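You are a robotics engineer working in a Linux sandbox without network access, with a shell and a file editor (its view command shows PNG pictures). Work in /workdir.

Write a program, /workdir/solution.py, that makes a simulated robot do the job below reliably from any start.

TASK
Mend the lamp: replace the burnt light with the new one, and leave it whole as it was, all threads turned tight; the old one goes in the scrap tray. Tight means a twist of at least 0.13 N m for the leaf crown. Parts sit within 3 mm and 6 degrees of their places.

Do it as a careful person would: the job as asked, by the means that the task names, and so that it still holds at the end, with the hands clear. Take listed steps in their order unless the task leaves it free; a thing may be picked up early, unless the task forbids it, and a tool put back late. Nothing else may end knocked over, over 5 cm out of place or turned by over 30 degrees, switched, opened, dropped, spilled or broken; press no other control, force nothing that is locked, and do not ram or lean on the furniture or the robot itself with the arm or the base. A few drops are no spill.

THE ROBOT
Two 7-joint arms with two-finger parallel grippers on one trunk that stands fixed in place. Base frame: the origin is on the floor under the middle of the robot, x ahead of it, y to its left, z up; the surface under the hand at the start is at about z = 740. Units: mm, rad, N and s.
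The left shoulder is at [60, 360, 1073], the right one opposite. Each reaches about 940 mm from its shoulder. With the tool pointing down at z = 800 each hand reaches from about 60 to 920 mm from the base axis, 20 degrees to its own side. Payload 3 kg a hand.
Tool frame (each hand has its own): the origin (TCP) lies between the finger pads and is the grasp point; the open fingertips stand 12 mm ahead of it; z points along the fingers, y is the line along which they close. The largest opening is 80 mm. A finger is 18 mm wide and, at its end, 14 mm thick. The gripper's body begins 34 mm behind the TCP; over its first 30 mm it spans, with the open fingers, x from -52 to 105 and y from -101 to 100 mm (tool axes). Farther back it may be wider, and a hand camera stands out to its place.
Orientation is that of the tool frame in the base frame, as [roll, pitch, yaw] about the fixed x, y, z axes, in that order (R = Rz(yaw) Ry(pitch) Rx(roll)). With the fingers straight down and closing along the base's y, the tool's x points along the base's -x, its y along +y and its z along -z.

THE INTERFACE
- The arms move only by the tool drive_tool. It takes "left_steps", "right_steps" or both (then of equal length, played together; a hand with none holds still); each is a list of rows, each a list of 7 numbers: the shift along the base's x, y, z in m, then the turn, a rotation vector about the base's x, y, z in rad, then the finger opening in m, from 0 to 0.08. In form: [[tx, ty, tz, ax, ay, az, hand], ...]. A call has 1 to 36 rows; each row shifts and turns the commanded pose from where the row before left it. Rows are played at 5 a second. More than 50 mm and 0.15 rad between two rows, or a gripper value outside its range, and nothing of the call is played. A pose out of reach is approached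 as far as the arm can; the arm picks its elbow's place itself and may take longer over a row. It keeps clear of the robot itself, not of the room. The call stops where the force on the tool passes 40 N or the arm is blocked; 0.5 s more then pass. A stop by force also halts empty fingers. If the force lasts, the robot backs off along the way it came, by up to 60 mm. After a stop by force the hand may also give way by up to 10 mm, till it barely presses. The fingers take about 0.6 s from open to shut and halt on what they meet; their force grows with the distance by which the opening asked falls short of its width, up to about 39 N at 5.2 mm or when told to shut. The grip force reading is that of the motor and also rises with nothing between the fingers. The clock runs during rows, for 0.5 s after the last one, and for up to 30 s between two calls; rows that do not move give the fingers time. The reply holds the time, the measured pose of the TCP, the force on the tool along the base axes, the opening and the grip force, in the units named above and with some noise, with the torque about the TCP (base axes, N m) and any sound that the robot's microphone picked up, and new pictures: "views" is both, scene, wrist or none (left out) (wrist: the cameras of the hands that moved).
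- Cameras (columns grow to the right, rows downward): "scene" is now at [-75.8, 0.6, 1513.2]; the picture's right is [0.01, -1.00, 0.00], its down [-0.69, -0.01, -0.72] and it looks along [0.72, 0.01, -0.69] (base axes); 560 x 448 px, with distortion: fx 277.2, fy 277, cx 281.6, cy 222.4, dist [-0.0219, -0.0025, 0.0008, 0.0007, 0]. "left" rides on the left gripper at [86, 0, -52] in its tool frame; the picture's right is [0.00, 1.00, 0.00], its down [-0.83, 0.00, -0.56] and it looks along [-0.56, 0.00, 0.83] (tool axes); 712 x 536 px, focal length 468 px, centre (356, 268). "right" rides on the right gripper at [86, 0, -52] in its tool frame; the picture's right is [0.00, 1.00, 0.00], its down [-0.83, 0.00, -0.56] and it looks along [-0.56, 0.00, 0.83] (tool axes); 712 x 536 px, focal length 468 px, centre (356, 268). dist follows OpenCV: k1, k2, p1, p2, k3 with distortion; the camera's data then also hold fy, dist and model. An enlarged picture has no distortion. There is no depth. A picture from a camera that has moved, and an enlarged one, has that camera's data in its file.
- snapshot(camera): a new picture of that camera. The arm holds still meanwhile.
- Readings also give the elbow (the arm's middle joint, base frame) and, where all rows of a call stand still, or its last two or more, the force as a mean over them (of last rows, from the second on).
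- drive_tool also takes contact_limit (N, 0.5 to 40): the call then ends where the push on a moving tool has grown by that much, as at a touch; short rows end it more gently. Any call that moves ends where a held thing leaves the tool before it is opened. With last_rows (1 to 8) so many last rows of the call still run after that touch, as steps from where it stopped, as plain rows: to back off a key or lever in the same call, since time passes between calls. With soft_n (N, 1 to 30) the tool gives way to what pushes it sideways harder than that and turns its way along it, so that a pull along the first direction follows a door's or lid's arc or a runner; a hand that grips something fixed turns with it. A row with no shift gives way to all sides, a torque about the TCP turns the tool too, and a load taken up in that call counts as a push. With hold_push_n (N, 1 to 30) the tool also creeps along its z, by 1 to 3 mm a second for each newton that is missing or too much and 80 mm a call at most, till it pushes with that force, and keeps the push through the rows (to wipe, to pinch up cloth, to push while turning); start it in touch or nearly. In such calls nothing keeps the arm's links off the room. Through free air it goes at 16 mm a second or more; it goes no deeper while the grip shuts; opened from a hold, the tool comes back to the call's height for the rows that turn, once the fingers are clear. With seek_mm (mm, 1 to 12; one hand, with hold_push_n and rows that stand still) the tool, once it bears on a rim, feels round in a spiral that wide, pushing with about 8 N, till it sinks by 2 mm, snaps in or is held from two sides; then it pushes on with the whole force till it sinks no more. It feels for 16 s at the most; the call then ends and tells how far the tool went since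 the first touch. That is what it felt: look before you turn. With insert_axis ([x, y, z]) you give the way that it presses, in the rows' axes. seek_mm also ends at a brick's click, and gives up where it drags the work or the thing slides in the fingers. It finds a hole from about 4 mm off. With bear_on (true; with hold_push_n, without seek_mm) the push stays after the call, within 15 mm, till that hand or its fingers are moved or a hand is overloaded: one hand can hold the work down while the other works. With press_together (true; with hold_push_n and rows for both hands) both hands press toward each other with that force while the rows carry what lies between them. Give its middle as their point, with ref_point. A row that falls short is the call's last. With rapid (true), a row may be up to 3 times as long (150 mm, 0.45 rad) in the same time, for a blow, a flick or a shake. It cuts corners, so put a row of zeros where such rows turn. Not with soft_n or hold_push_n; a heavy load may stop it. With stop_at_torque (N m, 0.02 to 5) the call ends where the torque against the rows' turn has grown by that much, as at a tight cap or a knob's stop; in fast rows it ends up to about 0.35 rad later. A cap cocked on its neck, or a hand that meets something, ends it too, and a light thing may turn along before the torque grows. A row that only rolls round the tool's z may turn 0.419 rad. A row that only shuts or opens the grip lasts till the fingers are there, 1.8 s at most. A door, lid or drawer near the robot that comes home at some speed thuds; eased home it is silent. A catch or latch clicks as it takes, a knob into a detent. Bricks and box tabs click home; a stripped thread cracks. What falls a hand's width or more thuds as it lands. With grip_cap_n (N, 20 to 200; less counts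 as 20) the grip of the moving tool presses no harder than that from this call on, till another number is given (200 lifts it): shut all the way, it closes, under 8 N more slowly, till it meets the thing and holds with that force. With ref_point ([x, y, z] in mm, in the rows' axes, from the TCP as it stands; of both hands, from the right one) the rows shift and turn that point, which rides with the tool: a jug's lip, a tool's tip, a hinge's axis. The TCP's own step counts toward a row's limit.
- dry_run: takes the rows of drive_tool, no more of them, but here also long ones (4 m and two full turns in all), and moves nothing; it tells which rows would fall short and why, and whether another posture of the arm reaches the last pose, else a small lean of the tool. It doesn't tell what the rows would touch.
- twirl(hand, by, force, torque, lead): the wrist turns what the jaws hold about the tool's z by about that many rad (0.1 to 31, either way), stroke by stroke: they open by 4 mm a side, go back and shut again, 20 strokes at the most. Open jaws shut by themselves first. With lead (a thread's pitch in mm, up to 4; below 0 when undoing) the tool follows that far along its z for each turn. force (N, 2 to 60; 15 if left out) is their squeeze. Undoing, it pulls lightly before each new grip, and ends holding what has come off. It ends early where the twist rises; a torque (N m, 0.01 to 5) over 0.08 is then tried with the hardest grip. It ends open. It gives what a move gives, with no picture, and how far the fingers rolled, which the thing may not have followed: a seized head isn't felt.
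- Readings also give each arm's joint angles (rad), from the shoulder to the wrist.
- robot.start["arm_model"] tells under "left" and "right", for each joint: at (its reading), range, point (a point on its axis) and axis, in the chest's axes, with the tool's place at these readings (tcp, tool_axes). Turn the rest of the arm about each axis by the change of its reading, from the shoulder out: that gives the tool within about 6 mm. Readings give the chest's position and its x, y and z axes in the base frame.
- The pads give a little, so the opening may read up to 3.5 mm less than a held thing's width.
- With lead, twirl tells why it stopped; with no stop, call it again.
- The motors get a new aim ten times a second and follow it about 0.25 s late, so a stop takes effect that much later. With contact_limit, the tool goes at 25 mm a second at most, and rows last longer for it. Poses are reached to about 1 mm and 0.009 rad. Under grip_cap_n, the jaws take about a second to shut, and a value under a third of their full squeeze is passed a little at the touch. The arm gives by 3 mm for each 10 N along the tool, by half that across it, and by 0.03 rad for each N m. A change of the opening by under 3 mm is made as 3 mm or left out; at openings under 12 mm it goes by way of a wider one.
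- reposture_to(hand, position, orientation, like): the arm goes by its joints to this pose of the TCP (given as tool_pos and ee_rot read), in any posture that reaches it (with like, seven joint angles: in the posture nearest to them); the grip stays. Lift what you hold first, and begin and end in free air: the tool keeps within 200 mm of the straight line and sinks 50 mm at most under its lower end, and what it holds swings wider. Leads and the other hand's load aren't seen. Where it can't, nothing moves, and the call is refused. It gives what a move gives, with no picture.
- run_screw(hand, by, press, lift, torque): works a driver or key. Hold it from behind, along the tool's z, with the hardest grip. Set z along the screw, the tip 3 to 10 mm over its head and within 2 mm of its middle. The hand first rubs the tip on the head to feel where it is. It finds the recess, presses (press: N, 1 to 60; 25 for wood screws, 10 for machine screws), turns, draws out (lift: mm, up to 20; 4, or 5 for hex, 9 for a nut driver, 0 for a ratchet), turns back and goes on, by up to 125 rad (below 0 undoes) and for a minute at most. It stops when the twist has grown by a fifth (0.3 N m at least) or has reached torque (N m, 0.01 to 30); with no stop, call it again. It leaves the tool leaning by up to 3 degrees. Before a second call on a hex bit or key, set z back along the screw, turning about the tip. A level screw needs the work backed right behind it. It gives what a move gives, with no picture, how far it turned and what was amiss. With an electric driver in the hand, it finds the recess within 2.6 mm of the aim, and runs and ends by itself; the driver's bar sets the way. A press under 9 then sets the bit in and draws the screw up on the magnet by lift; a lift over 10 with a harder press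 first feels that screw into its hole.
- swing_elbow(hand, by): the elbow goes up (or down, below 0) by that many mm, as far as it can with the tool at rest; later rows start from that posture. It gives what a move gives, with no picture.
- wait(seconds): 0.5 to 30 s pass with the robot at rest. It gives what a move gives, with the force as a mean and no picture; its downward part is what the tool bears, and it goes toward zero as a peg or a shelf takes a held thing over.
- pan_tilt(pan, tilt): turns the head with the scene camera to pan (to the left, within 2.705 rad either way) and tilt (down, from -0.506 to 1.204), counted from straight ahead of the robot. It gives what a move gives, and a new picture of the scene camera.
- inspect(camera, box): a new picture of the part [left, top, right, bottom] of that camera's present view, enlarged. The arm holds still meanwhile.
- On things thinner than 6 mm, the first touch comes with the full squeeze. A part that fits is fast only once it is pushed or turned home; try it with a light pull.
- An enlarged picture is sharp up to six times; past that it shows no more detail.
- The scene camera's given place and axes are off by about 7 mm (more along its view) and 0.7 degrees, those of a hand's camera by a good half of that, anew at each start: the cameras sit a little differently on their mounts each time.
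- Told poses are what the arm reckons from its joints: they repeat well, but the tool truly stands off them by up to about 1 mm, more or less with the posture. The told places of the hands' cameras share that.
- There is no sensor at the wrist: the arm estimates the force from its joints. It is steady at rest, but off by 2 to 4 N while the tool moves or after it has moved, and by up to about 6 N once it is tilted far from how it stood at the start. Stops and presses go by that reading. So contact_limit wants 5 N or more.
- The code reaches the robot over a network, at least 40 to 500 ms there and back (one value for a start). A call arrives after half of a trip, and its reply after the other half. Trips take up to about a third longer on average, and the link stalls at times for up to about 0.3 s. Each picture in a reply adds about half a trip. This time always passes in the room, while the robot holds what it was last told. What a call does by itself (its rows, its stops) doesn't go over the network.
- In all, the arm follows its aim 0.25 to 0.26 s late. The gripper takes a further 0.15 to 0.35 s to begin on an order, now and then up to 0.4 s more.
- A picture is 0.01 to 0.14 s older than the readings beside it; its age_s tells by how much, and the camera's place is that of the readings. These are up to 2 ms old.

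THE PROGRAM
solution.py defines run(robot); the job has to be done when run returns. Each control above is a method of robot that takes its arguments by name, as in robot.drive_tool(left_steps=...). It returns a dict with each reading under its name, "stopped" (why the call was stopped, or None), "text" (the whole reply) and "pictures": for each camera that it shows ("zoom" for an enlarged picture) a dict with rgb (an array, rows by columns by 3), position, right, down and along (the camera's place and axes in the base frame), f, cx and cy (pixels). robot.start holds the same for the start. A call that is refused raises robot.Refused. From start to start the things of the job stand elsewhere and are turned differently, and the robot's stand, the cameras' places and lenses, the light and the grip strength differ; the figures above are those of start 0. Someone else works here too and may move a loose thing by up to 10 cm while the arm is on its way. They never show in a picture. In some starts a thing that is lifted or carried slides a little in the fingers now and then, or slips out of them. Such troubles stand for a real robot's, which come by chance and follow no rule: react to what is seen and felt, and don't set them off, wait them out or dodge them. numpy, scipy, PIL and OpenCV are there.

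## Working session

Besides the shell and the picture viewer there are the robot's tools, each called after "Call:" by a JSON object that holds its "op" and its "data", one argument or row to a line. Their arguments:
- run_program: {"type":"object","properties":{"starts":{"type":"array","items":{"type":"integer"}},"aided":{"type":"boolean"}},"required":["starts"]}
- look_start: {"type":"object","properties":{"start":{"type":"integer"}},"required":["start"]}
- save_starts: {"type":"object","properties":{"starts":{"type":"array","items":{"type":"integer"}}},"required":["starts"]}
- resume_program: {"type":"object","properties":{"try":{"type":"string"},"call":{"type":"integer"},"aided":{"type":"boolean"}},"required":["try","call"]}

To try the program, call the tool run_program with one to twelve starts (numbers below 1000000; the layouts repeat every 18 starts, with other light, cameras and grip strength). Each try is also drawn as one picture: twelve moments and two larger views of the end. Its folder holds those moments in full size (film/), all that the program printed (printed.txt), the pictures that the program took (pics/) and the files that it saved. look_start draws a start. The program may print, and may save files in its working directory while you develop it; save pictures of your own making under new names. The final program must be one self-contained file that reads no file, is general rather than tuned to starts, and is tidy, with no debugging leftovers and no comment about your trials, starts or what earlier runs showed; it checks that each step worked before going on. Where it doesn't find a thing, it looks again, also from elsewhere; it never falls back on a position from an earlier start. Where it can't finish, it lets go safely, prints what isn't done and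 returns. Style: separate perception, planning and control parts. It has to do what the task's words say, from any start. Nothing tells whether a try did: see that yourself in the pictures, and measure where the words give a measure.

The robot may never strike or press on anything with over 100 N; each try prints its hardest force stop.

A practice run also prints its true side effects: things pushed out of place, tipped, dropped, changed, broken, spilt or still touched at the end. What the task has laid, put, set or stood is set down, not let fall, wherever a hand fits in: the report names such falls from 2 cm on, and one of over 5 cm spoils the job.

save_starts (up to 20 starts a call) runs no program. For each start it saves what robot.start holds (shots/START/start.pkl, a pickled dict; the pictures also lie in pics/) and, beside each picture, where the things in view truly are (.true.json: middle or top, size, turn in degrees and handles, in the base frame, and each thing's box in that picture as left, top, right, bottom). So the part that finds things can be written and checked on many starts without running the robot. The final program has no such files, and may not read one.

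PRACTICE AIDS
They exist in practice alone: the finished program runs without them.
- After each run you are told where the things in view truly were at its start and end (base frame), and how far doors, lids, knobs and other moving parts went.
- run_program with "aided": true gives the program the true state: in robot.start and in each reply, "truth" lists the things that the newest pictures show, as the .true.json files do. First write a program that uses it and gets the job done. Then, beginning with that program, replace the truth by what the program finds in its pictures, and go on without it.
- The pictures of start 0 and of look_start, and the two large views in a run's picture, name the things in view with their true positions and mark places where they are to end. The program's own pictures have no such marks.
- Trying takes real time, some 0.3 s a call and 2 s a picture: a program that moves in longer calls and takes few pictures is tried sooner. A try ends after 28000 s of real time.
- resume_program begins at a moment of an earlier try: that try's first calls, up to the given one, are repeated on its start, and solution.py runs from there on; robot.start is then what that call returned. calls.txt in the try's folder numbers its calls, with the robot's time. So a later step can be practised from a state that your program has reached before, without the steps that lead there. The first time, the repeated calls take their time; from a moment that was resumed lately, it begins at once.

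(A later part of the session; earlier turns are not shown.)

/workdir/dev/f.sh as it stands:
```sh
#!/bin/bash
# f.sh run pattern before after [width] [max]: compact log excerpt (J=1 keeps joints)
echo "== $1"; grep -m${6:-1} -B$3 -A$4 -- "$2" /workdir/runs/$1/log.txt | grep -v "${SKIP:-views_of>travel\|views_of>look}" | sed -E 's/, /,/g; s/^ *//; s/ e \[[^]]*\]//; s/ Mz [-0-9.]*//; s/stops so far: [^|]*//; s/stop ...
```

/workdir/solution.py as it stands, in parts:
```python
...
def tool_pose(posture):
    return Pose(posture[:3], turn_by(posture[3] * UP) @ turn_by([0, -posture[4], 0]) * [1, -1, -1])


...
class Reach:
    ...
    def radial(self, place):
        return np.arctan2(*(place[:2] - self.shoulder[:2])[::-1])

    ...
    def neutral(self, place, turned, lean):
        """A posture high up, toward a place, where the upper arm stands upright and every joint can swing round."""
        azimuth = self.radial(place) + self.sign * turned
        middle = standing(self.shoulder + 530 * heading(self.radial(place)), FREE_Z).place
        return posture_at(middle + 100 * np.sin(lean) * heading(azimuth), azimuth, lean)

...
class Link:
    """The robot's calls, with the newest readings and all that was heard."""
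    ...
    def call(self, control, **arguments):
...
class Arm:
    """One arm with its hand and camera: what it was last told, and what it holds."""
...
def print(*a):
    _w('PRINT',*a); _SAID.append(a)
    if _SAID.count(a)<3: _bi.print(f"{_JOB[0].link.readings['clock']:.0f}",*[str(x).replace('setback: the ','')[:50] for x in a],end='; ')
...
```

View /workdir/runs/039_start284/film.png

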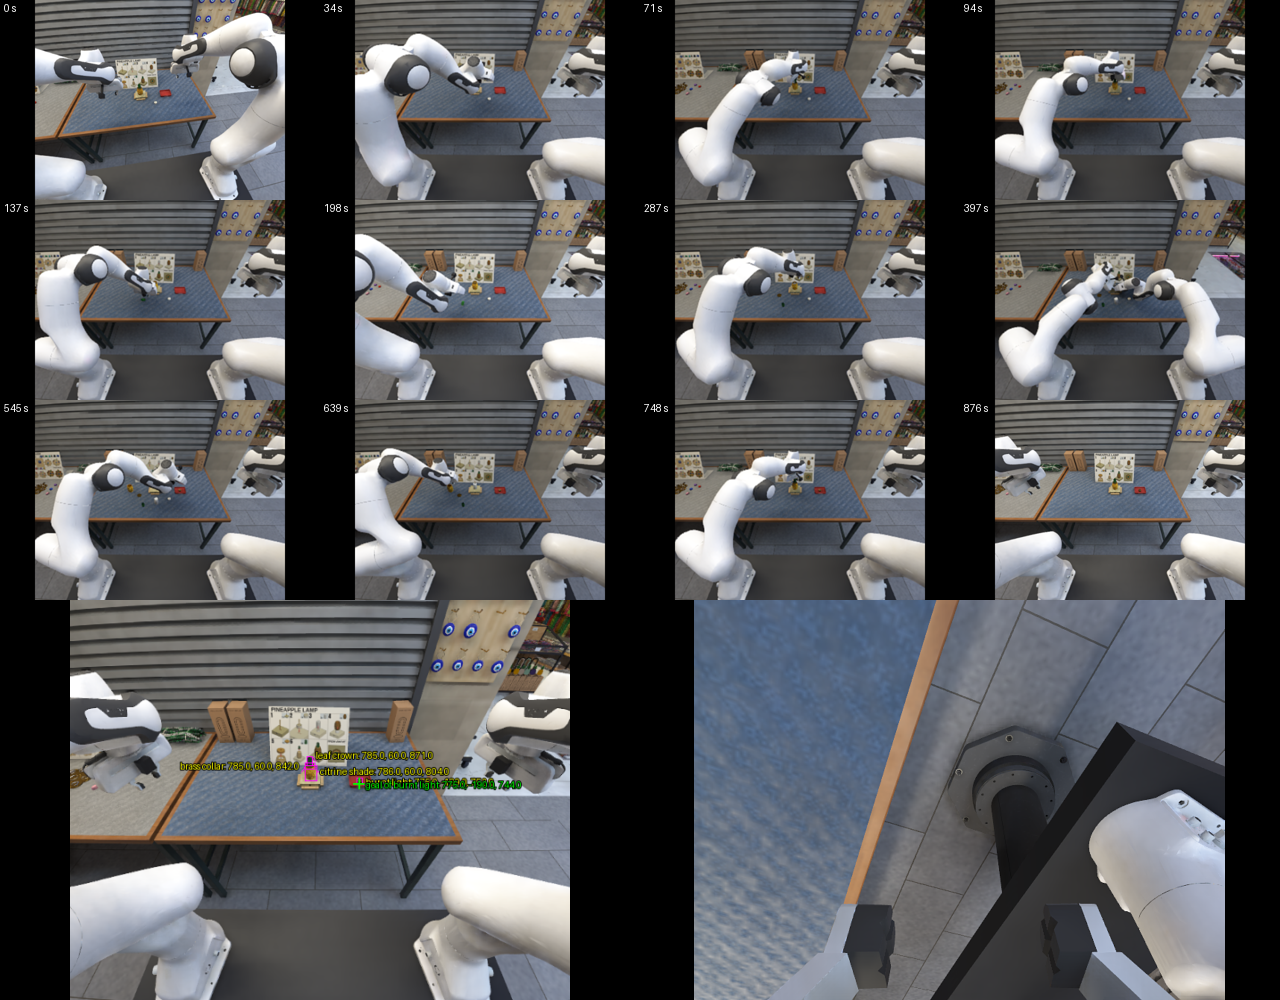

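```bash
cd /workdir && J=1 dev/f.sh 039_start277 "fell short" 22 30 230 1
```

```text
== 039_start277
#224 363 l fit_light>strain [681.9,11.1,786.3] -0.52 0.613 F [-2.8,1.9,15.5] g 26.5 heard: snap Q [0.412,0.871,-0.054,1.693,-1.279,-0.112,-1.958]
#225 364 l release>ease [682.0,11.1,786.3] -0.52 0.608 F [-0.8,-0.1,0.5] g 26.5  Q [0.394,0.867,-0.028,1.698,-1.272,-0.096,-1.979]
#226 365 l release>set_opening [682.0,11.0,786.3] -0.51 0.607 F [-0.3,-1.1,0.4] g 46.4  Q [0.403,0.867,-0.038,1.698,-1.271,-0.096,-1.965]
#227 371 l check_seat>feel [681.4,11.1,915.1] -0.51 0.605 F [-1.0,0.6,-1.6] g 46.4  Q [0.066,0.604,0.389,1.888,-1.002,0.141,-2.367]
#229 373 l travel>go [642.9,91.5,905.5] -0.43 0.621 F [-1.0,-0.9,0.1] g 46.4  Q [0.178,0.45,0.103,2.098,-1.264,-0.058,-2.035]
SEE sight_foot lamp foot [685.1,9.5,740.0] tilt 0.0 ag [] 0.1s
SEE find_on_rod new light [685.0,9.8,768.3] tilt 0.0 ag [0.67] 0.1s
#231 375 l close_in>set_opening [643.2,91.3,905.9] -0.43 0.621 F [-0.6,0.6,0.3] g 52.6  Q [0.176,0.449,0.106,2.098,-1.26,-0.056,-2.039]
#233 377 l travel>go [631.5,286.1,849.1] -0.13 0.604 F [-2.0,-0.9,-0.3] g 52.6  Q [-0.239,0.482,0.237,2.08,-2.267,0.009,-1.068]
#234 PIC 39 put_on>thread>fetch>pick>close_in>look
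SEE find_again frosted diffuser [634.0,284.6,739.9] tilt 0.1 ag [0.89] 0.2s
#235 378 l pick>close_in [631.4,285.6,849.3] -0.13 0.604 F [-1.5,-0.5,-0.2] g 52.6  Q [-0.239,0.482,0.236,2.08,-2.265,0.009,-1.068]
#236 381 l close_in>feel [631.6,285.3,799.6] -0.13 0.604 F [0.0,-0.2,-0.4] g 52.6  Q [-0.332,0.614,0.349,2.042,-2.414,0.112,-0.981]
#237 383 l grasp>set_opening [631.6,285.4,799.6] -0.13 0.604 F [-0.1,-0.1,-0.5] g 33.9  Q [-0.332,0.614,0.349,2.042,-2.414,0.112,-0.981]
#238 PIC 40 put_on>thread>fetch>pick>look_in_hand>look
SEE pose_in_hand frosted diffuser [634.1,285.5,739.9] tilt 0.3 ag [0.84] 0.7s
#239 385 l thread>lift [631.2,284.9,844.6] -0.13 0.604 F [-0.9,0.2,-0.9] g 33.9  Q [-0.253,0.494,0.255,2.079,-2.281,0.023,-1.058]
#241 390 l travel>go [681.2,11.2,956.7] -0.51 0.616 F [-0.9,0.7,1.5] g 33.9  Q [0.637,0.77,-0.241,1.204,-2.85,-0.578,-0.19]
#243 391 l travel>untwist [572.0,72.4,1020.1] -0.51 0.622 F [-1.4,-0.4,0.2] g 33.9  Q [0.97,0.302,-0.6,1.845,-2.663,-0.459,-0.433]
#245 394 l travel>go [681.1,12.4,955.9] -0.51 0.62 F [-2.3,-0.2,0.7] g 33.9  Q [0.628,0.764,-0.232,1.216,-2.848,-0.567,-0.199]
#246 394 l travel>go [681.0,12.4,956.1] -0.51 0.62 F [-2.5,-0.3,0.5] g 33.9 SHORT(row 1: joint 5,6 at its end ; short by 5.0 mm and 0.017 rad) Q [0.63,0.763,-0.232,1.216,-2.848,-0.567,-0.199]
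PRINT setback: the left arm fell short
#247 397 l put_on>thread [683.1,10.7,925.5] -0.51 0.602 F [-1.0,0.7,0.0] g 33.9  Q [0.693,0.829,-0.37,1.218,-2.635,-0.562,-0.342]
#248 404 l thread>feel [682.4,9.7,843.2] -0.51 0.602 F [-0.7,-0.5,-0.2] g 33.9 row 31: TOUCHQ [0.674,0.927,-0.356,1.278,-2.468,-0.428,-0.511]
#249 405 l thread>feel [682.4,9.8,842.8] -0.51 0.602 F [-0.7,0.7,0.6] g 33.9 row 3: TOUCHQ [0.675,0.927,-0.358,1.278,-2.464,-0.428,-0.513]
#250 PIC 41 put_on>thread>look_in_hand>look
SEE pose_in_hand frosted diffuser [684.3,8.5,783.0] tilt 0.3 ag [0.62] 0.8s
#251 407 l put_on>thread [682.2,10.0,846.2] -0.51 0.602 F [-0.7,0.3,-0.2] g 33.9  Q [0.677,0.922,-0.361,1.279,-2.466,-0.433,-0.511]
#252 408 l put_on>thread [682.3,10.0,846.1] -0.51 0.602 F [-0.7,0.1,-0.1] g 33.9  Q [0.677,0.923,-0.361,1.279,-2.466,-0.433,-0.511]
#253 409 l thread>feel [683.0,9.9,843.2] -0.51 0.602 F [-0.5,-0.6,0.6] g 33.9 row 4: TOUCHQ [0.675,0.929,-0.361,1.274,-2.461,-0.431,-0.515]
#254 411 l thread>feel [683.0,9.8,842.7] -0.51 0.602 F [-1.2,-1.4,0.3] g 33.9 row 3: TOUCHQ [0.675,0.93,-0.361,1.276,-2.457,-0.429,-0.518]
#255 PIC 42 put_on>thread>look_in_hand>look
SEE pose_in_hand frosted diffuser [684.7,8.4,783.1] tilt 0.4 ag [0.64] 0.7s
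#256 412 l put_on>thread [683.2,10.1,846.2] -0.51 0.602 F [-1.0,-0.1,-0.7] g 33.9  Q [0.679,0.925,-0.367,1.276,-2.457,-0.436,-0.517]
#257 413 l put_on>thread [682.1,10.9,846.0] -0.51 0.604 F [-0.2,0.3,-0.4] g 33.9  Q [0.677,0.92,-0.361,1.286,-2.457,-0.429,-0.52]
#258 416 l thread>feel [682.2,11.7,827.7] -0.51 0.604 F [-1.4,-1.2,1.9] g 33.9 row 9: TOUCHQ [0.658,0.942,-0.337,1.288,-2.445,-0.4,-0.546]
#259 417 l thread>feel [682.0,11.5,827.7] -0.51 0.604 F [-1.8,-1.2,1.3] g 33.9 row 3: TOUCHQ [0.658,0.942,-0.337,1.29,-2.443,-0.4,-0.548]
#260 418 l release>ease [682.1,11.6,827.7] -0.51 0.604 F [-2.1,-0.7,1.1] g 33.9  Q [0.658,0.942,-0.337,1.29,-2.443,-0.4,-0.548]
#261 419 l release>set_opening [682.1,11.6,827.7] -0.51 0.602 F [-1.8,-0.7,1.1] g 52.6  Q [0.658,0.942,-0.337,1.288,-2.443,-0.4,-0.548]
#262 423 l check_seat>feel [682.0,10.8,914.6] -0.51 0.602 F [1.1,0.5,-0.6] g 52.6  Q [0.749,0.85,-0.476,1.258,-2.466,-0.557,-0.464]
#264 426 l travel>go [644.3,89.4,905.6] -0.43 0.619 F [-0.7,0.4,-1.2] g 52.6  Q [0.6,0.574,-0.318,1.717,-2.45,-0.311,-0.654]
#266 428 l travel>untwist [594.3,113.2,1020.3] -0.43 0.621 F [-1.3,0.3,-0.5] g 52.6  Q [0.908,0.311,-0.625,1.84,-2.637,-0.466,-0.457]
#267 433 l untwist>untwist [541.7,137.6,1019.8] 0.07 0.002 F [0.2,0.6,0.4] g 52.6  Q [0.581,0.007,-0.148,2.199,-0.002,0.935,-2.639]
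#268 434 l untwist>untwist [541.8,137.6,1019.8] 0.07 0.002 F [0.1,0.8,0.5] g 52.6  Q [0.581,0.007,-0.148,2.199,-0.002,0.935,-2.639]
#270 436 l travel>go [644.6,91.5,905.7] -0.43 0.616 F [-0.1,0.0,1.1] g 52.6  Q [0.429,0.419,-0.033,2.246,-0.197,-0.141,-2.965]
SEE sight_foot lamp foot [684.5,9.5,740.0] tilt 0.0 ag [] 0.2s
SEE find_on_rod frosted diffuser [683.8,10.2,768.1] tilt 0.1 ag [0.76] 0.6s
#272 438 l close_in>set_opening [644.3,91.1,905.8] -0.43 0.616 F [-1.3,-0.6,0.4] g 74.9  Q [0.431,0.419,-0.035,2.246,-0.195,-0.141,-2.965]
#274 440 l travel>go [704.5,189.1,850.6] -0.26 0.3 F [-0.1,0.1,1.0] g 74.9  Q [0.178,0.569,0.077,1.983,-0.119,0.293,-3.056]
#275 PIC 44 put_on>thread>fetch>pick>close_in>look
SEE find_again citrine shade [706.2,188.5,740.2] tilt 0.2 ag [0.74] 0.2s
```

```bash
cd /workdir && cat src/p6_arm.py
```

```text
# ======================================================================================
# Control
# ======================================================================================

TOUCH = 6.0             # the growth in force that counts as a touch
HOLD_DOWN = 24.0        # how hard the foot is held down against the pull on the light
HARDEST_PUSH = 31.0     # the most that a push fit is pushed or pulled
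TIGHT_TORQUE = 0.35     # N m; well over what is needed, as the arm feels a twist only roughly


class Setback(Exception):
    """A step didn't work out, but may if it is tried again."""


class NoWay(Setback):
    """A hand can't get to where it is wanted."""


def first(options, complaint):
    for option in options:
        if option is not None:
            return option
    raise Setback(complaint)


class Link:
    """The robot's calls, with the newest readings and all that was heard."""

    def __init__(self, robot):
        self.robot, self.readings, self.heard = robot, dict(robot.start), ""

    def call(self, control, **arguments):
        try:
            reply = getattr(self.robot, control)(**arguments)
        except self.robot.Refused as refusal:
            raise NoWay(f"{control} was refused: {refusal}") from refusal
        self.readings.update(reply)
        self.heard += "".join(line for line in reply["text"].splitlines() if line.startswith("heard"))
        return reply

    def last_heard(self, sound):
        """Whether, of the pop and the snap of a light in its seat, this one was heard last."""
        return self.heard.rfind(sound) == max(self.heard.rfind("pop"), self.heard.rfind("snap"), 0)


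class Arm:
    """One arm with its hand and camera: what it was last told, and what it holds."""

    def __init__(self, link, side):
        self.link, self.side, self.reach = link, side, Reach(side)
        self.aim, self.opening = self.tool, 80.0
        self.load = None            # the part that it holds, with its pose in the tool's frame
        self.lost = None            # the part that has slipped out of it, and where
        self.misses = []            # the grips that it has tried since the last one that held
        self.first_picture = link.readings["pictures"][side]
        self.mount = self.balance = None

    def reading(self, name):
        return np.array(self.link.readings[f"{self.side}_{name}"], float)

    @property
    def tool(self):
        return Pose(self.reading("tool_pos"), Rotation.from_euler("xyz", self.reading("ee_rot")).as_matrix())

    @property
    def gap(self):
        return round(float(self.reading("finger_gap")))

    @property
    def lift_force(self):
        return self.reading("wrist_force")[2]

    @property
    def posture(self):
        turn, (forearm_roll, bend, hand_roll) = self.aim.turn, self.reading("joint angles")[4:]
        about = self.reach.radial(self.aim.place) + self.reach.sign * (np.pi + hand_roll + forearm_roll * np.cos(bend))
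        return posture_at(self.aim.place, about + wrapped(np.arctan2(turn[0, 1], -turn[1, 1]) - about),
                          np.arctan2(turn[2, 0], -turn[2, 2]))

    @property
    def twisted(self):
        """Whether the shoulder or the wrist has flipped over, so that a joint will soon be at its end."""
        joints = self.reading("joint angles")
        return abs(joints[2]) > 1.8 or abs(joints[4]) > (1.6 if self.load is None else 2.3) and joints[5] < -0.25

    @property
    def held_pose(self):
        return self.tool @ self.load[1]

    def holds(self, part):
        return self.load is not None and self.load[0] is part

    def rows(self, poses):
        """The robot's rows for some poses; in whole tenths of a millimetre, so that no rounding adds up."""
        return {f"{self.side}_steps": [[*((end.place.round(1) - start.place.round(1)) / 1000).tolist(),
                                        *Rotation.from_matrix(end.turn @ start.turn.T).as_rotvec().tolist(),
                                        float(self.opening) / 1000] for start, end in itertools.pairwise([self.aim, *poses])]}

    def can_follow(self, path):
        poses = [tool_pose(posture) for posture in path[::-(len(path) // 36 + 1)][::-1]]
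        return "fall short" not in self.link.call("dry_run", **self.rows(poses))["text"]

    def drive(self, poses, **limits):
        """Play one row for each pose; whether it got through without a touch."""
        for start in range(0, len(poses), 36):
            batch = poses[start:start + 36]
            reply = self.link.call("drive_tool", **self.rows(batch), **limits)
            touched = "as much as was asked" in (reply["stopped"] or "")
            halted = not touched and (reply["stopped"] or "out of reach" in reply["text"])
            self.aim = self.tool if halted else nearest_on_path([self.aim, *batch], self.tool.place) if touched else batch[-1]
            if self.load is not None and (self.gap < 8 or "left the tool" in reply["text"]):
                self.lost, self.load = (self.load[0], self.tool.place), None
                raise Setback(f"the {self.lost[0].name} slipped out of the hand")
            if halted:
                raise Setback(reply["stopped"]) if reply["stopped"] else NoWay(f"the {self.side} arm fell short")
            if touched:
                return False
        return True

    def follow(self, path):
        """Go along a path through free air, and make sure to have arrived."""
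        poses = [tool_pose(posture) for posture in path]
        self.drive(poses + poses[-1:])
        if np.linalg.norm(self.tool.place - self.aim.place) > 2:
            self.aim = self.tool
            self.move(path[-1])
        if np.linalg.norm(self.tool.place - self.aim.place) > 5:
            self.aim = self.tool
            raise Setback(f"the {self.side} hand didn't get where it was sent")

    def move(self, posture, step=15.0, **limits):
        return self.drive([tool_pose(on_way) for on_way in path_through([self.posture, posture], step)], **limits)

    def untwist(self):
        """From free air, go by the joints to the arm's plainest posture."""
        turned = np.clip(self.reach.turned(self.posture), 0.5, 4.2)
        posture = self.reach.neutral(self.posture, turned, 0)
        like = [-self.reach.sign * self.reach.radial(posture), 0, 0, 2.2, 0, 0.95, turned - np.pi]
        reply = self.link.call("reposture_to", hand=self.side, position=posture[:3].tolist(), like=np.array(like).tolist(),
                               orientation=Rotation.from_matrix(tool_pose(posture).turn).as_euler("xyz").tolist())
        self.aim = self.tool if reply["stopped"] else tool_pose(posture)
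        self.follow([self.posture])

    def feel(self, z, step=2.0, limit=TOUCH):
        """Go straight up or down to a height; whether something stopped the hand on the way."""
        while True:
            before = self.tool.place[2]
            if self.move(at_height(self.posture, z), step, contact_limit=limit):
                return abs(self.tool.place[2] - z) > 2.5
            if abs(self.tool.place[2] - before) < 1:
                return True

    def ease(self):
        """Stop pushing up or down."""
        self.move(at_height(self.posture, self.tool.place[2]), 3)

    def strain(self, step, force, until):
        """Push up or down by steps, till the force has grown by that much or the sound is heard; whether it was."""
        start, height = self.lift_force, self.tool.place[2]
        for _ in range(25):
            if self.link.last_heard(until) or abs(self.lift_force - start) > force or abs(self.tool.place[2] - height) > 4:
                break
            self.drive([self.aim.shifted(step * UP)] * 3)
        return self.link.last_heard(until)

    def bear_down(self, force):
        """Press on what the hand touches, and keep pressing."""
        self.drive([self.aim] * 15, hold_push_n=force, bear_on=True, insert_axis=[0, 0, -1])

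    def rise_off(self):
        """Come up till the hand is clear of what it pressed on."""
        clear = self.tool.place[2] + 6
        for _ in range(10):
            if self.tool.place[2] < clear:
                self.drive([self.aim.shifted(6 * UP)] * 2)
        self.aim = Pose(self.tool.place, self.aim.turn)

    def centre(self, posture):
        """Bring the hand over a place more closely than one move does."""
        for _ in range(3):
            miss = (posture[:3] - self.tool.place) * [1, 1, 0]
            if np.linalg.norm(miss) > 0.6:
                self.drive([self.aim.shifted(0.6 * miss)] * 2)

    def set_opening(self, opening):
        if opening != self.opening:
            self.opening = opening
            self.drive([self.aim])

    def screw(self, rod, angle, **limits):
        """Turn about the rod: shut, along the thread; open, on the level."""
        path = screw_path(self.posture, rod, angle, THREAD_PITCH * (self.opening == 0))
        return self.drive([tool_pose(posture) for posture in path], **limits)

    def tug(self):
        """Whether what the hand holds comes up under a light pull."""
        before = at_height(self.posture, self.tool.place[2])
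        self.drive([tool_pose(moved(before, 4 * UP))] * 3)
        if self.tool.place[2] > before[2] + 2.2:
            return True
        self.move(before)
        return False

    def tighten(self):
        """Turn the crown on by one short stroke, ending open; whether the twist rose to the tight one."""
        start = self.posture
        reply = self.link.call("twirl", hand=self.side, by=3.2, force=30, lead=THREAD_PITCH, torque=TIGHT_TORQUE)
        self.aim, self.opening = self.tool, min(self.gap, 80)
        self.move(posture_at((*start[:2], self.aim.place[2]), self.posture[3], 0))
        return "rose to the torque" in reply["text"]

    def picture(self):
        return self.link.call("snapshot", camera=self.side)["pictures"][self.side]
```

```bash
cd /workdir && sed -n 240,250p runs/039_start277/calls.txt | cut -c1-400; grep -l "reposture" runs/03[4-9]*/calls.txt | wc -l; grep -h "reposture" runs/03[4-9]*/calls.txt | grep -i refus | cut -c1-300 | head
```

```text
240 385.7 s dry_run
241 389.5 s drive_tool
242 389.7 s dry_run
243 391.3 s drive_tool
244 391.6 s dry_run
245 393.6 s drive_tool
246 394.4 s drive_tool
247 397.3 s drive_tool
248 404.0 s drive_tool
249 405.2 s drive_tool
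250 405.4 s snapshot
20
```

```bash
cd /workdir && cat src/p5_plan.py
```

```text
# ======================================================================================
# Planning
#
# A posture is (x, y, z, azimuth, lean). The fingers close along a level line and point down, leaning
# toward the azimuth; the hand's camera is on that side too.
# ======================================================================================

@dataclass(frozen=True)
class Hold:
    """How a part is best held, and what of it has to be centred on its way down the rod."""
    tips: float         # height of the fingertips over its underside
    lean: float
    hole: float = 0.0   # height of its closest fit over its underside


HOLDS = {CROWN: Hold(5.0, 0.0), COLLAR: Hold(5.8, 0.2, 7.0), SHADE: Hold(46.0, 0.3, 30.0), DIFFUSER: Hold(44.5, 0.6, 58.0),
         BURNT_LIGHT: Hold(2.2, 0.7, 7.0), NEW_LIGHT: Hold(2.8, 0.6, 7.0)}
CLEAR_Z = 915.0         # with the TCP this high, the fingers are above the whole lamp
FREE_Z = 1020.0         # with the TCP this high, the hand may stray from its path
LOOKING_DOWN = 0.62     # the lean at which the camera looks straight down
STROKE = 4.6            # how far the wrist turns the crown with one grip
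SLIDE = 15.0            # the extra room under a carried part, which may slide down in the fingers
UPPER_ARM, FOREARM = 326.6, 392.8
CAMERA_PLACE = np.array([86.0, 0.0, -52.0])


def resting_height(part):
    return part.seat + THREAD_LENGTH * (part is CROWN)


def posture_at(place, azimuth, lean):
    return np.array([*place, azimuth, lean], float)


def moved(posture, shift):
    return posture + [*shift, 0, 0]


def at_height(posture, z):
    return moved(posture, (z - posture[2]) * UP)


def tool_pose(posture):
    return Pose(posture[:3], turn_by(posture[3] * UP) @ turn_by([0, -posture[4], 0]) * [1, -1, -1])


def tip_depth(lean):
    """How far the fingertips reach under the TCP."""
    return 12 * np.cos(lean) + 9 * abs(np.sin(lean))


@lru_cache
def hand_boxes(gap):
    """The hand, with a little to spare around its body, as rounded boxes: middles, half sizes, roundings."""
    boxes = [(0, 0, -67, 22, 103, 35, 8), (-41, 0, -63, 13, 18, 20, 3), (93, 0, -64, 20, 18, 19, 12),
             (52, 0, -84, 30, 10, 14, 8), (0, 0, -180, 50, 50, 80, 30)]
    for side in (-1, 1):
        boxes += [(0, side * (gap / 2 + 7), 3, 9, 7, 9, 1), (0, side * (gap / 2 + 17), -20, 10, 9, 14, 6)]
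    boxes = np.array(boxes, float)
    return boxes[:, :3], boxes[:, 3:6] - boxes[:, 6:], boxes[:, 6]


def hand_depth(lean):
    """How far the hand reaches under the TCP, or else the wrist, however the forearm is rolled."""
    middles, halves, roundings = hand_boxes(0)
    down = np.array([-np.sin(lean), 0, np.cos(lean)])
    return max(*(middles @ down + halves @ abs(down) + roundings), abs(down) @ (141, 0, -207) + 50)


def hand_distance(points, gap):
    """How far points (in the tool's frame) are from the hand."""
    middles, halves, roundings = hand_boxes(gap)
    beyond = abs(points[:, None] - middles) - halves
    return (np.linalg.norm(np.maximum(beyond, 0), axis=2) + np.minimum(beyond.max(2), 0) - roundings).min(1)


@lru_cache
def hand_skin(gap):
    """Points all over the hand, in the tool's frame."""
    points = []
    for middle, half, rounding in zip(*hand_boxes(gap)):
        lattice = np.array(list(itertools.product(*(np.linspace(-1, 1, int(size / 5) + 2) for size in half))))
        outward = np.trunc(lattice)
        points.append((middle + half * lattice + rounding * unit(outward))[outward.any(1)])
    return np.concatenate(points)


class Reach:
    """What postures an arm can take."""

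    def __init__(self, side):
        self.sign = 1 if side == "left" else -1
        self.shoulder = np.array([60.0, 360.0 * self.sign, 1073.0])
        self.home = posture_at((400, 500 * self.sign, 1090), 1.2 * self.sign, 0)

    def radial(self, place):
        return np.arctan2(*(place[:2] - self.shoulder[:2])[::-1])

    def distance(self, places):
        return np.linalg.norm(places[..., :2] - self.shoulder[:2], axis=-1)

    def neutral(self, place, turned, lean):
        """A posture high up, toward a place, where the upper arm stands upright and every joint can swing round."""
        azimuth = self.radial(place) + self.sign * turned
        middle = standing(self.shoulder + 530 * heading(self.radial(place)), FREE_Z).place
        return posture_at(middle + 100 * np.sin(lean) * heading(azimuth), azimuth, lean)

    def turned(self, posture):
        """How far the hand is turned outward from straight ahead."""
        return self.sign * (posture[3] - self.radial(posture))

    def wrist(self, tool):
        """Where the forearm ends, and how far the hand is rolled against it."""
        arm = (tool.at(-207) - self.shoulder) @ tool.turn
        return tool.outward(-88 * unit(arm * [1, 1, 0]) - 207 * UP), self.sign * np.arctan2(arm[1], arm[0])

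    def unwound(self, posture):
        """The same pose, with the azimuth that lies within the wrist's range."""
        middle = self.radial(posture) + 2.35 * self.sign
        return posture_at(posture[:3], middle + wrapped(posture[3] - middle), posture[4])

    def allows(self, posture, spare=0.0):
        """Whether the arm is long enough, and its wrist bends and rolls far enough."""
        tool = tool_pose(posture)
        wrist, roll = self.wrist(tool)
        turned, span = self.turned(posture), np.linalg.norm(wrist - self.shoulder)
        if not 300 < span < UPPER_ARM + FOREARM - spare:
            return False
        forearm = np.arccos(min((FOREARM ** 2 + span ** 2 - UPPER_ARM ** 2) / (2 * FOREARM * span), 1)) + 0.21
        bend = np.arccos(unit(wrist - self.shoulder) @ tool.axis) - forearm
        return bend > -0.53 + spare / 150 and abs(turned + wrapped(roll - turned) - 2.35) < 2.78 - spare / 60

    def clearance(self, posture, gap, cloud, floor=TABLE_Z):
        """The room that the hand and the wrist leave to a cloud of points and to the floor under them."""
        tool = tool_pose(posture)
        wrist, near = self.wrist(tool)[0], tool.inward(cloud)
        near = near[((near - [30, 0, -110]) ** 2).sum(1) < 210 ** 2]
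        hinge = unit(np.cross(wrist - tool.place, tool.axis))
        from_hinge = cloud - wrist - np.clip((cloud - wrist) @ hinge, -95, 95)[:, None] * hinge
        return min(hand_distance(near, gap).min(initial=50), tool.place[2] - hand_depth(posture[4]) - floor,
                   np.linalg.norm(from_hinge, axis=1).min() - 64)


class World:
    """Where everything was last seen."""

    def __init__(self):
        self.foot = self.tray = None
        self.parts = {}         # the poses of the parts that are at rest
        self.missing = {}       # about where those are that have to be looked for
        self.grid = level_grid((250, -700), (1200, 900), 8, TABLE_Z)
        self.room = np.zeros(self.grid.shape[:2])       # distance to the mat's edge or to a strange thing
        self.strangers = np.array([[2000.0, 0, TABLE_Z]])

    @property
    def rod(self):
        return standing(self.foot.place, FOOT_TOP)

    def on_rod(self, pose):
        return np.hypot(*(pose.place - self.foot.place)[:2]) < 14 and pose.tilt < 0.6

    def seated(self, part):
        """Whether a part is as far down the rod as it goes without being turned."""
        pose = self.parts.get(part)
        return pose is not None and self.on_rod(pose) and pose.place[2] < resting_height(part) + (6 if part.seat == FOOT_TOP else 3)

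    def above(self, part):
        """The parts that stand higher on the rod than this one, from the top down."""
        tops = {other: pose.at(other.height)[2] for other, pose in self.parts.items() if self.on_rod(pose)}
        return sorted((other for other in tops if tops[other] > tops.get(part, np.inf)), key=tops.get, reverse=True)

    def beside(self, part):
        """The parts of the stack that are off the rod and close to this one, the nearest first."""
        gaps = {other: np.hypot(*(pose.place - self.parts[part].place)[:2])
                for other, pose in self.parts.items() if other in STACK and not self.on_rod(pose)}
        return sorted((other for other in gaps if other is not part and gaps[other] < 140), key=gaps.get)

    def in_tray(self, part):
        if part not in self.parts:
            return False
        middle = self.tray.inward(self.parts[part].at(part.height / 2))
        return TRAY.covers(middle, -8) and middle[2] < TRAY.height

    def put(self, part, pose):
        self.parts[part] = pose
        self.missing.pop(part, None)

    def settle(self, part, pose):
        """Note a part that was let go in that pose: off the rod, it bears on the ground under it."""
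        pose = at_rest(part, pose)
        fall = pose.outward(part.skin)[:, 2].min() - self.floor(pose.at(part.height / 2), 1)[0, 0, 2]
        self.put(part, pose.shifted(-fall * UP) if abs(fall) < 10 and not self.on_rod(pose) else pose)

    def lose(self, part, near=None):
        self.missing[part] = self.parts.pop(part).at(part.height / 2) if near is None else near

    def shun(self, place):
        """Take a place on the mat for no longer bare."""
        self.room = np.minimum(self.room, np.linalg.norm((self.grid - place)[..., :2], axis=-1) + 1)

    def move_tray(self, tray):
        """Note where the tray is now; what lies in it has gone along."""
        for part in filter(self.in_tray, list(self.parts)):
            self.parts[part] = self.parts[part].shifted(tray.place - self.tray.place)
        self.tray = tray

    def cleats(self):
        return [(CLEAT, self.foot @ place) for place in CLEAT_PLACES]

    def map_table(self, bare):
        """Take all that is neither bare mat nor a known thing for something tall."""
        for block, pose, margin in ((FOOT, self.foot, 45), (TRAY, self.tray, 30)):
            bare = bare | block.covers(pose.inward(self.grid), margin)
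        bare = cv2.morphologyEx(bare.astype(np.uint8), cv2.MORPH_OPEN, np.ones((3, 3)))
        regions = cv2.connectedComponents(bare, connectivity=4)[1]
        mat = (regions == regions[FOOT.covers(self.foot.inward(self.grid))][0]).astype(np.uint8)
        mat = cv2.morphologyEx(mat, cv2.MORPH_CLOSE, np.ones((7, 7)))
        table = cv2.erode(cv2.fillConvexPoly(np.zeros_like(mat), cv2.convexHull(cv2.findNonZero(mat)), 1), np.ones((9, 9)))
        behind = (self.grid[..., 0] > self.foot.place[0]) & (abs(self.grid[..., 1] - self.foot.place[1]) < 250)
        border = (cv2.dilate(mat, np.ones((3, 3))) > mat) & ((table > 0) | behind)
        self.room = 8 * cv2.distanceTransform(mat, cv2.DIST_L2, 5)
        self.strangers = (self.grid[border][::2] + np.arange(0, 280, 25)[:, None, None] * UP).reshape(-1, 3)

    def cloud(self):
        """Points on everything that a hand has to keep clear of."""
        points = [self.strangers] + [pose.outward(part.skin * [scale, scale, 1])
                                     for part, pose in self.parts.items() for scale in (0.5, 1)]
        if self.foot is not None:
            top = level_grid((-50, -50), (51, 51), 10, FOOT_TOP - TABLE_Z).reshape(-1, 3)
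            points += [self.foot.outward(top), self.rod.outward(ROD.skin)]
            points += [pose.outward(cleat.edges()[0][::2]) for cleat, pose in self.cleats()]
        if self.tray is not None:
            points += [self.tray.outward(TRAY.edges()[0] * scale) for scale in ([1, 1, 1], [0.9, 0.88, 1], [0.88, 0.86, 0.5])]
        return np.concatenate(points)

    def room_at(self, places):
        cells = np.clip(np.round((places - self.grid[0, 0])[..., :2] / 8), 0, np.array(self.room.shape) - 1).astype(int)
        return self.room[cells[..., 0], cells[..., 1]]

    def floor(self, middle, reach):
        """A 4 mm grid of the places around a point where a part could rest; the others have no height."""
        floor = level_grid(middle[:2] - reach, middle[:2] + reach, 4, TABLE_Z)
        grounds = [FOOT.covers(self.foot.inward(floor), 6), TRAY.covers(self.tray.inward(floor)), self.room_at(floor) > 0]
        floor[..., 2] = np.select(grounds, [FOOT_TOP, TRAY_FLOOR, TABLE_Z], np.nan)
        return floor


def path_through(postures, step=35.0):
    """Postures along straight stretches, no farther apart than a row may go."""
    path = []
    for start, end in itertools.pairwise(postures):
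        rows = int(np.ceil(max(np.linalg.norm((end - start)[:3]) / step, np.hypot(*(end - start)[3:]) / 0.13) - 0.02))
        path += list(np.linspace(start, end, rows + 1)[1:])
    return path or [postures[-1]]


def nearest_on_path(poses, place):
    """The pose on a straight path that is nearest to a place."""
    start, stretch = poses[0].place, poses[-1].place - poses[0].place
    share = np.clip((place - start) @ stretch / max(stretch @ stretch, 1e-9), 0, 1)
    return Pose(start + share * stretch, poses[round(share * (len(poses) - 1))].turn)


def routes(reach, start, goal, gap, cloud, load):
    """Free paths between two postures, the roomiest and shortest first. Load is (part, pose in hand) or None."""
    def room(posture):
        free = reach.clearance(posture, gap, cloud)
        if load is not None:
            part, pose = load[0], tool_pose(posture) @ load[1]
            points = pose.inward(cloud + SLIDE * UP)
            beside, beyond = np.hypot(*points.T[:2]) - part.radius, abs(points[:, 2] - part.height / 2) - part.height / 2
            free = min(free, np.maximum(beside, beyond).min(), pose.outward(part.skin)[:, 2].min() - TABLE_Z)
        return free

    def roomy(posture, widening):
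        """The path may be as narrow as its ends only over or near them."""
        return room(posture) > min(20, *(free - 3 + widening * np.hypot(*(posture - end)[:2]) for end, free in ends))

    def approaches(end, z):
        """The ways from an end to a level: none, straight, or to where the upright hand can spin freely."""
        place = tool_pose(end).at(-100) * [1, 1, 0] + z * UP
        place += (np.clip(reach.distance(place), 460, 660) - reach.distance(place)) * heading(reach.radial(place))
        upright = posture_at(place, end[3] + reach.radial(place) - reach.radial(end), 0)
        return [[], [at_height(end, z)], [upright], [at_height(end, min(z, end[2] + 40)), upright], [at_height(end, z), upright]]

    ends = [(start, room(start)), (goal, room(goal))]
    ways = [[start, *out, *back[::-1], goal] for z in (max(start[2], goal[2]), 850, 900, 950, 1010)
            for out, back in itertools.product(approaches(start, z), approaches(goal, z))]
    ways = {np.round(path_through(way)).tobytes(): way for way in ways}
    for widening, key in itertools.product((0.2, 0.02), sorted(ways, key=len)):
        if key in ways:
            path = path_through(ways[key])
            reached = itertools.dropwhile(lambda allowed: not allowed, (reach.allows(posture, -4) for posture in path))
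            if all(reached) and all(roomy(posture, widening) for posture in path_through(ways[key], 15)):
                del ways[key]
                yield path


def opening_for(part):
    return min(80, round(2 * part.radius) + 18)


def between_pads(in_hand):
    """A part's pose in the tool's frame, once the pads have centred and squared it."""
    return Pose(in_hand.place * [1, 0, 1], turn_by(swing(in_hand.axis, unit(in_hand.axis * [1, 0, 1]))) @ in_hand.turn)


def at_rest(part, pose):
    """The pose that a part rocks into when it is let go, bearing on its lowest point."""
    skin = pose.outward(part.skin)
    axis = np.sign(pose.axis[2]) * UP if np.sin(pose.tilt) < 0.5 else unit(pose.axis * [1, 1, 0])
    return pose.turned(swing(pose.axis, axis), skin[skin[:, 2].argmin()])


def upright_lean(in_hand):
    """The lean at which a held part is upright."""
    return np.arctan2(in_hand.axis[0], -in_hand.axis[2])


def rests(part, in_hand):
    """The ways to set a held part on the table, the most upright and gentle first: (penalty, lean)."""
    for fall, quarters, short in itertools.product((0, 8), (0, 1, -1, 2), (0, 0.1, 0.2, 0.3)):
        lean = wrapped(upright_lean(in_hand) + quarters * np.pi / 2)
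        lean -= short * np.sign(lean)
        if -0.85 < lean < 1.05 and short < (0.25 if quarters else 0.35):
            pose = tool_pose(posture_at((0, 0, 0), 0, lean)) @ in_hand
            if -pose.outward(part.skin)[:, 2].min() > hand_depth(lean) + 1 - fall:
                yield 6 * abs(quarters) + 8 * short + 2 * fall, lean


def grips(reach, part, pose, cloud, misses):
    """Free postures to take a part by, with their costs, the best first.

    A fallen part is taken so as to right it; grips askew to it, and grips like those that missed, come late.
    """
    hold, radial, options = HOLDS[part], reach.radial(pose.place), []
    level = np.sin(pose.tilt) < 0.15
    lying_way = np.arctan2(pose.axis[1], pose.axis[0])
    leans = np.arange(0, 0.9, 0.1) if pose.tilt < 0.15 else np.arange(-0.8, 1.05, 0.1)
    for way, lean, higher, aside in itertools.product([radial] if level else [lying_way, lying_way + np.pi],
                                                      leans, (0, 2, 4), (0, 3, -3, 6)):
        turn = tool_pose(posture_at((0, 0, 0), way, lean)).turn
        end = pose if pose.axis @ turn[:, 2] < 0 else upside_down(part, pose)
        slant = np.arctan2(end.axis @ turn[:, 0], -end.axis @ turn[:, 2])
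        tips = hold.tips if end is pose else {COLLAR: 2.2, CROWN: 30}.get(part, hold.tips)
        back = np.copysign(aside + 4.5 * abs(np.sin(slant)), slant) * unit(np.cross(turn[:, 1], end.axis))
        place = end.at(tips + higher + tip_depth(slant)) + back
        penalty, _ = next(rests(part, Pose(place, turn).inverse() @ pose), (30, 0))
        cost = penalty + 0.4 * higher + 0.3 * abs(aside) + 2 * abs(slant - hold.lean) / (1 + 3 * (pose.tilt > 0.15))
        for spin in np.arange(-12, 12) * np.pi / 12 if level else (0, 0.3, -0.3, 0.6, -0.6):
            posture = reach.unwound(posture_at(Pose(place).turned(spin * UP, pose.place).place, way + spin, lean))
            if abs(slant) < 1.2:
                missed = sum(np.linalg.norm((posture - miss) * [1, 1, 1, 50, 0]) < 25 for miss in misses)
                options.append((cost + 0.3 * abs(posture[3] - radial) + 10 * missed + 120 * abs(spin) * (not level), posture))
    beside = cloud[np.hypot(*pose.inward(cloud).T[:2]) > part.radius + 0.5]
    for cost, posture in sorted(options, key=lambda option: option[0]):
        if (reach.allows(posture) and reach.allows(moved(posture, 50 * UP), -4)
                and reach.clearance(posture, round(2 * part.radius), beside) > 1
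                and all(reach.clearance(moved(posture, rise * UP), opening_for(part), cloud) > 1 for rise in (0, 15, 35))):
            yield cost, posture


def hovering(grip, world):
    """The posture over a grip from which the hand comes down on it."""
    return at_height(grip, max(grip[2] + 50, (ROD_TOP + 25) * FOOT.covers(world.foot.inward(grip[:3]))))


def on_crown(reach, rod, crown, wound):
    """The posture around the crown with the tool's axis on the rod's, wound that far counterclockwise into a stroke."""
    place = standing(rod.place, crown.place[2] + HOLDS[CROWN].tips + tip_depth(0)).place
    return posture_at(place, reach.radial(place) + min(reach.sign, 0) * STROKE + wound, 0)


def screwed(posture, rod, angle, pitch=THREAD_PITCH):
    """The posture that follows the crown along its thread by an angle; counterclockwise undoes it."""
    place = Pose(posture[:3]).turned(angle * UP, rod.place).at(pitch * angle / (2 * np.pi))
    return posture_at(place, posture[3] + angle, posture[4])


def screw_path(posture, rod, angle, pitch=THREAD_PITCH):
    rows = int(abs(angle) / (0.13 if abs(posture[4]) > 1e-6 else 0.38)) + 1
    return [screwed(posture, rod, angle * (row + 1) / rows, pitch) for row in range(rows)]


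def carrying(in_hand, azimuth, lean, point, place):
    """The posture that brings a point of a held part (in its own frame) to a place."""
    return posture_at(place - (tool_pose(posture_at((0, 0, 0), azimuth, lean)) @ in_hand).outward(point), azimuth, lean)


def threading(part, in_hand, azimuth, rod, z):
    """The posture that holds a part upright on the rod's axis, with its underside at that height."""
    hole, lean = HOLDS[part].hole, 0.0 if part is CROWN else upright_lean(in_hand)
    return carrying(in_hand, azimuth, lean, hole * UP, standing(rod.place, z + hole).place)


def threading_azimuths(reach, part, in_hand, world):
    """The azimuths at which a part, held as it is, can be brought all the way down the rod."""
    cloud = world.cloud()
    azimuths = reach.radial(world.rod.place) + reach.sign * np.array([0, 0.3, 0.6, 1.0, 1.5])
    for azimuth in [on_crown(reach, world.rod, world.rod, STROKE)[3]] if part is CROWN else azimuths:
        low, high = (threading(part, in_hand, azimuth, world.rod, z) for z in (resting_height(part), ROD_TOP + 12))
        if part is CROWN and (abs(upright_lean(in_hand)) > 0.06 or np.hypot(*(low[:2] - world.rod.place[:2])) > 4):
            return
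        if (-0.3 < low[4] < 1 and reach.allows(high, -4) and reach.allows(low, -4) and low[2] - tip_depth(low[4]) > FOOT_TOP + 1
                and reach.clearance(low, opening_for(part), cloud) > 0):
            yield azimuth


def nudges(hint):
    """The shifts at which to feel for the rod's tip: ring by ring, beginning on the side that is hinted at."""
    shifts = [radius * heading(way) for radius, ways in ((0, 2), (1.3, 6), (2.6, 9), (3.9, 13))
              for way in np.linspace(0, 2 * np.pi, ways, endpoint=False)]
    return sorted(shifts, key=lambda shift: np.linalg.norm(shift - 0.3 * hint))


def placements(reach, part, in_hand, spots, cloud):
    """Free postures that set a held part down on one of the spots, as upright and as straight ahead as can be.

    It is never laid with its top away from the arm, as no grip would right it from there.
    """
    for (_, lean), spin, spot in itertools.product(rests(part, in_hand), (0, 0.3, -0.3, 0.7, 1.4, np.pi, 2.2, 4.6), spots):
        azimuth = reach.radial(spot) + reach.sign * (spin + np.pi * (lean < -0.2))
        posture = carrying(in_hand, azimuth, lean, part.height / 2 * UP, spot)
        pose = tool_pose(posture) @ in_hand
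        lowest = min(pose.outward(part.skin)[:, 2].min(), posture[2] - hand_depth(lean) - 1.1)
        posture = reach.unwound(moved(posture, (spot[2] - lowest) * UP))
        if (pose.axis @ heading(reach.radial(spot)) < 0.4 and reach.allows(posture, 8) and reach.allows(moved(posture, 50 * UP))
                and reach.clearance(posture, opening_for(part), cloud) > 1):
            yield posture


def parking_spots(world, part, reaches, near, reserved):
    """Roomy spots on the bare mat, in easy reach of those arms and, if can be, out of the way of later work."""
    spots, room = (values[::3, ::3][world.room[::3, ::3] > 60] for values in (world.grid, world.room))
    rooms = [room - 50, np.linalg.norm(spots - world.foot.place, axis=1) - 100,
             np.linalg.norm(spots - world.tray.place, axis=1) - 70]
    rooms += [np.linalg.norm((spots - pose.at(other.height / 2))[:, :2], axis=1) - 45 for other, pose in world.parts.items()]
    room = np.min(rooms + [190 - abs(reach.distance(spots) - 600) for reach in reaches], 0)
    costs = np.linalg.norm((spots - near)[:, :2], axis=1) - 12 * np.minimum(room, 65)
    sites = [world.rod, world.tray, *(pose for other, pose in world.parts.items() if other not in STACK)]
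    reserved = reserved + [(reaches[-1], posture_at(site.place + 16 * UP, reaches[-1].radial(site.place), 0.65)) for site in sites]
    costs += [300 * sum(reach.clearance(posture, 46, spot + part.skin[::3], floor=0) < 15 for reach, posture in reserved)
              if free > 30 else 2000 for spot, free in zip(spots, room)]
    return spots[costs.argsort()[:12]]


def tray_spots(tray):
    shifts = disc(20, 10)
    return [tray.outward(shift) + (TRAY_FLOOR - TABLE_Z) * UP for shift in sorted(shifts, key=np.linalg.norm) if abs(shift[1]) < 15]


def backed_off(posture):
    return moved(posture, 60 * UP - 70 * heading(posture[3]))


def press_postures(holder, pull, world):
    """Postures that put one fingertip on the foot, across from a hand that holds the burnt light; the easiest first."""
    cloud, options = world.cloud(), []
    for apart, aside, side in itertools.product(np.arange(2.3, 3.5, 0.15), (0, -0.15, 0.15), (-1, 1)):
        way, outward = pull[3] - apart * holder.sign, heading(pull[3] + aside)
        place = world.rod.at(tip_depth(0.8)) + 33 * outward + side * 47 * heading(way + np.pi / 2)
        cost = wrapped(way - holder.radial(place)) ** 2 + 5 * abs(outward @ world.foot.turn).max()
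        options.append((cost, holder.unwound(posture_at(place, way, 0.8))))
    for cost, press in sorted(options, key=lambda option: option[0]):
        if (holder.allows(press, 12) and holder.allows(backed_off(press), 6)
                and holder.clearance(moved(press, 5 * UP), 80, cloud) > 3
                and hand_distance(tool_pose(pull).inward(tool_pose(press).outward(hand_skin(80))), 28).min() > 10):
            yield cost, press


def pull_postures(puller, holder, world):
    """Pairs of postures, the easiest first: one hand around the burnt light, and the other holding the foot down."""
    rod, cloud, options = world.rod, world.cloud(), []
    for turn, lean in itertools.product(np.arange(-2.2, 0.1, 0.1), (0.72, 0.8)):
        way = puller.radial(rod.place) + turn * puller.sign
        pull = puller.unwound(posture_at(rod.at(HOLDS[BURNT_LIGHT].tips + tip_depth(lean)) - 3 * heading(way), way, lean))
        if (puller.allows(pull, 12) and puller.allows(hovering(pull, world), 12)
                and puller.clearance(pull, opening_for(BURNT_LIGHT), cloud) > 1):
            presses = itertools.islice(press_postures(holder, pull, world), 1)
            options += [(cost + turn ** 2 + 3 * lean, pull, press) for cost, press in presses]
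    return [option[1:] for option in sorted(options, key=lambda option: option[0])]


def lookouts(reach, place, height, slant, cloud):
    """Free postures from which the camera, at that height over a place or higher, has it well in view.

    The slant tells how far back and aside the camera would best be, as shares of the height. Near the shoulder,
    where the wrist doesn't bend that far, the camera looks from beyond the place.
    """
    azimuth, backs = reach.radial(place), sorted((0.2, 0.35, 0.5), key=lambda back: abs(back - slant[0]))
    rises, other_home = (0, 40, 80), reach.home[:2] * [1, -1]
    for higher, back in [*itertools.product(rises, backs), *itertools.product(rises, (0, -0.2, -0.4, -0.6))]:
        camera = place + (height + higher) * (UP - back * heading(azimuth) + slant[1] * heading(azimuth + np.pi / 2))
        posture = carrying(Pose(np.zeros(3)), reach.radial(camera), LOOKING_DOWN + back - 0.2, CAMERA_PLACE, camera)
        if reach.allows(posture, 4) and np.hypot(*posture[:2] - other_home) > 250 and reach.clearance(posture, 80, cloud) > 18:
            yield posture


def search_places(world, near):
    """Places to look at in turn: the likeliest one, then the whole mat from there outward."""
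    places = world.grid[::20, ::30][world.room[::20, ::30] > 0]
    return [standing(near, TABLE_Z).place, *places[np.linalg.norm((places - near)[:, :2], axis=1).argsort()]]


def calibration_postures(reach, place):
    """Postures, well above everything, that show the mat around a place from many sides."""
    azimuth = reach.radial(place)
    middle, outward = standing(place - 110 * heading(azimuth), 1000).place, heading(azimuth + reach.sign * np.pi / 2)
    return ([posture_at(middle, azimuth + reach.sign * turn, 0) for turn in (np.pi, np.pi / 2, 0)]
            + [posture_at(middle + aside * outward - 20 * UP, azimuth + 0.1 * reach.sign, LOOKING_DOWN) for aside in (110, -110)])
```

```bash
cd /workdir && for f in runs/03[0-9]_*/log.txt; do a=$(grep -c "travel>untwist\|untwist>feel" $f); b=$(grep -c "untwist>untwist" $f); [ $((a*2)) -gt $b ] && echo $f $a $b; done; cat > dev/t_ref.py <<'EOF'


def run(robot):
    link = Link(robot); link.readings["pictures"] = {"left": None}
    arm = Arm(link, "left"); arm.opening = 0
    for lean in (0, arm.posture[4]):
        turned = np.clip(arm.reach.turned(arm.posture), 0.5, 4.2)
        posture = arm.reach.neutral(arm.posture, turned, lean)
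        like = [-arm.reach.sign * arm.reach.radial(posture), 0, 0, 2.2, 0, 0.95 - lean, turned - np.pi]
        try:
            reply = link.call("reposture_to", hand=arm.side, position=posture[:3].tolist(), like=np.array(like).tolist(),
                                   orientation=Rotation.from_matrix(tool_pose(posture).turn).as_euler("xyz").tolist())
            print(lean, reply["text"]); break
        except Setback as s:
            print(lean, s)
EOF
cat src/p*.py dev/t_ref.py > solution.py
```

```text
runs/033_start215/log.txt 19 36
runs/038_start270/log.txt 9 16
runs/039_start277/log.txt 2 2
```

Call:
{"op": "resume_program", "data": {
  "try": "039_start277",
  "call": 243
}}

```text
start 277: the program ran to its end; ended at 392 s after 2 calls; force stops 0; side effects: pine diffuser is still touched; picture: runs/040_start277/film.png
truly, at the start (base frame, mm): citrine shade middle [685.0, 10.0, 804.0], turned -90.0 degrees; brass collar middle [685.0, 10.0, 842.0], turned -90.0 degrees; new light middle [596.0, 124.0, 748.0], turned -78.0 degrees; leaf crown middle [685.0, 10.0, 871.0], turned -90.0 degrees; scrap tray top [675.0, -240.0, 744.0], turned -90.0 degrees; scrap tray middle [675.0, -240.0, 751.0], turned -90.0 degrees; marble lamp foot middle [685.0, 10.0, 800.0], turned -90.0 degrees
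truly, at the end (base frame, mm): frosted diffuser middle [575.0, 71.0, 991.0], turned -90.0 degrees; citrine shade middle [706.0, 189.0, 776.0], turned -76.0 degrees; brass collar middle [514.0, 21.0, 747.0], turned -98.0 degrees; new light middle [684.0, 10.0, 776.0], turned -83.0 degrees; leaf crown middle [586.0, -123.0, 762.0], turned 135.0 degrees; burnt light middle [674.0, -240.0, 752.0], turned 9.0 degrees; scrap tray top [675.0, -240.0, 744.0], turned -90.0 degrees; marble lamp foot middle [684.0, 10.0, 800.0], turned -90.0 degrees; pineapple lamp leaflet middle [942.0, 84.0, 873.0], turned -80.0 degrees; scrap tray middle [675.0, -240.0, 751.0], turned -90.0 degrees
0 reposture_to was refused: it found no way there; nothing moved
0.6220006005754632 reposture_to was refused: it found no way there; nothing moved
```

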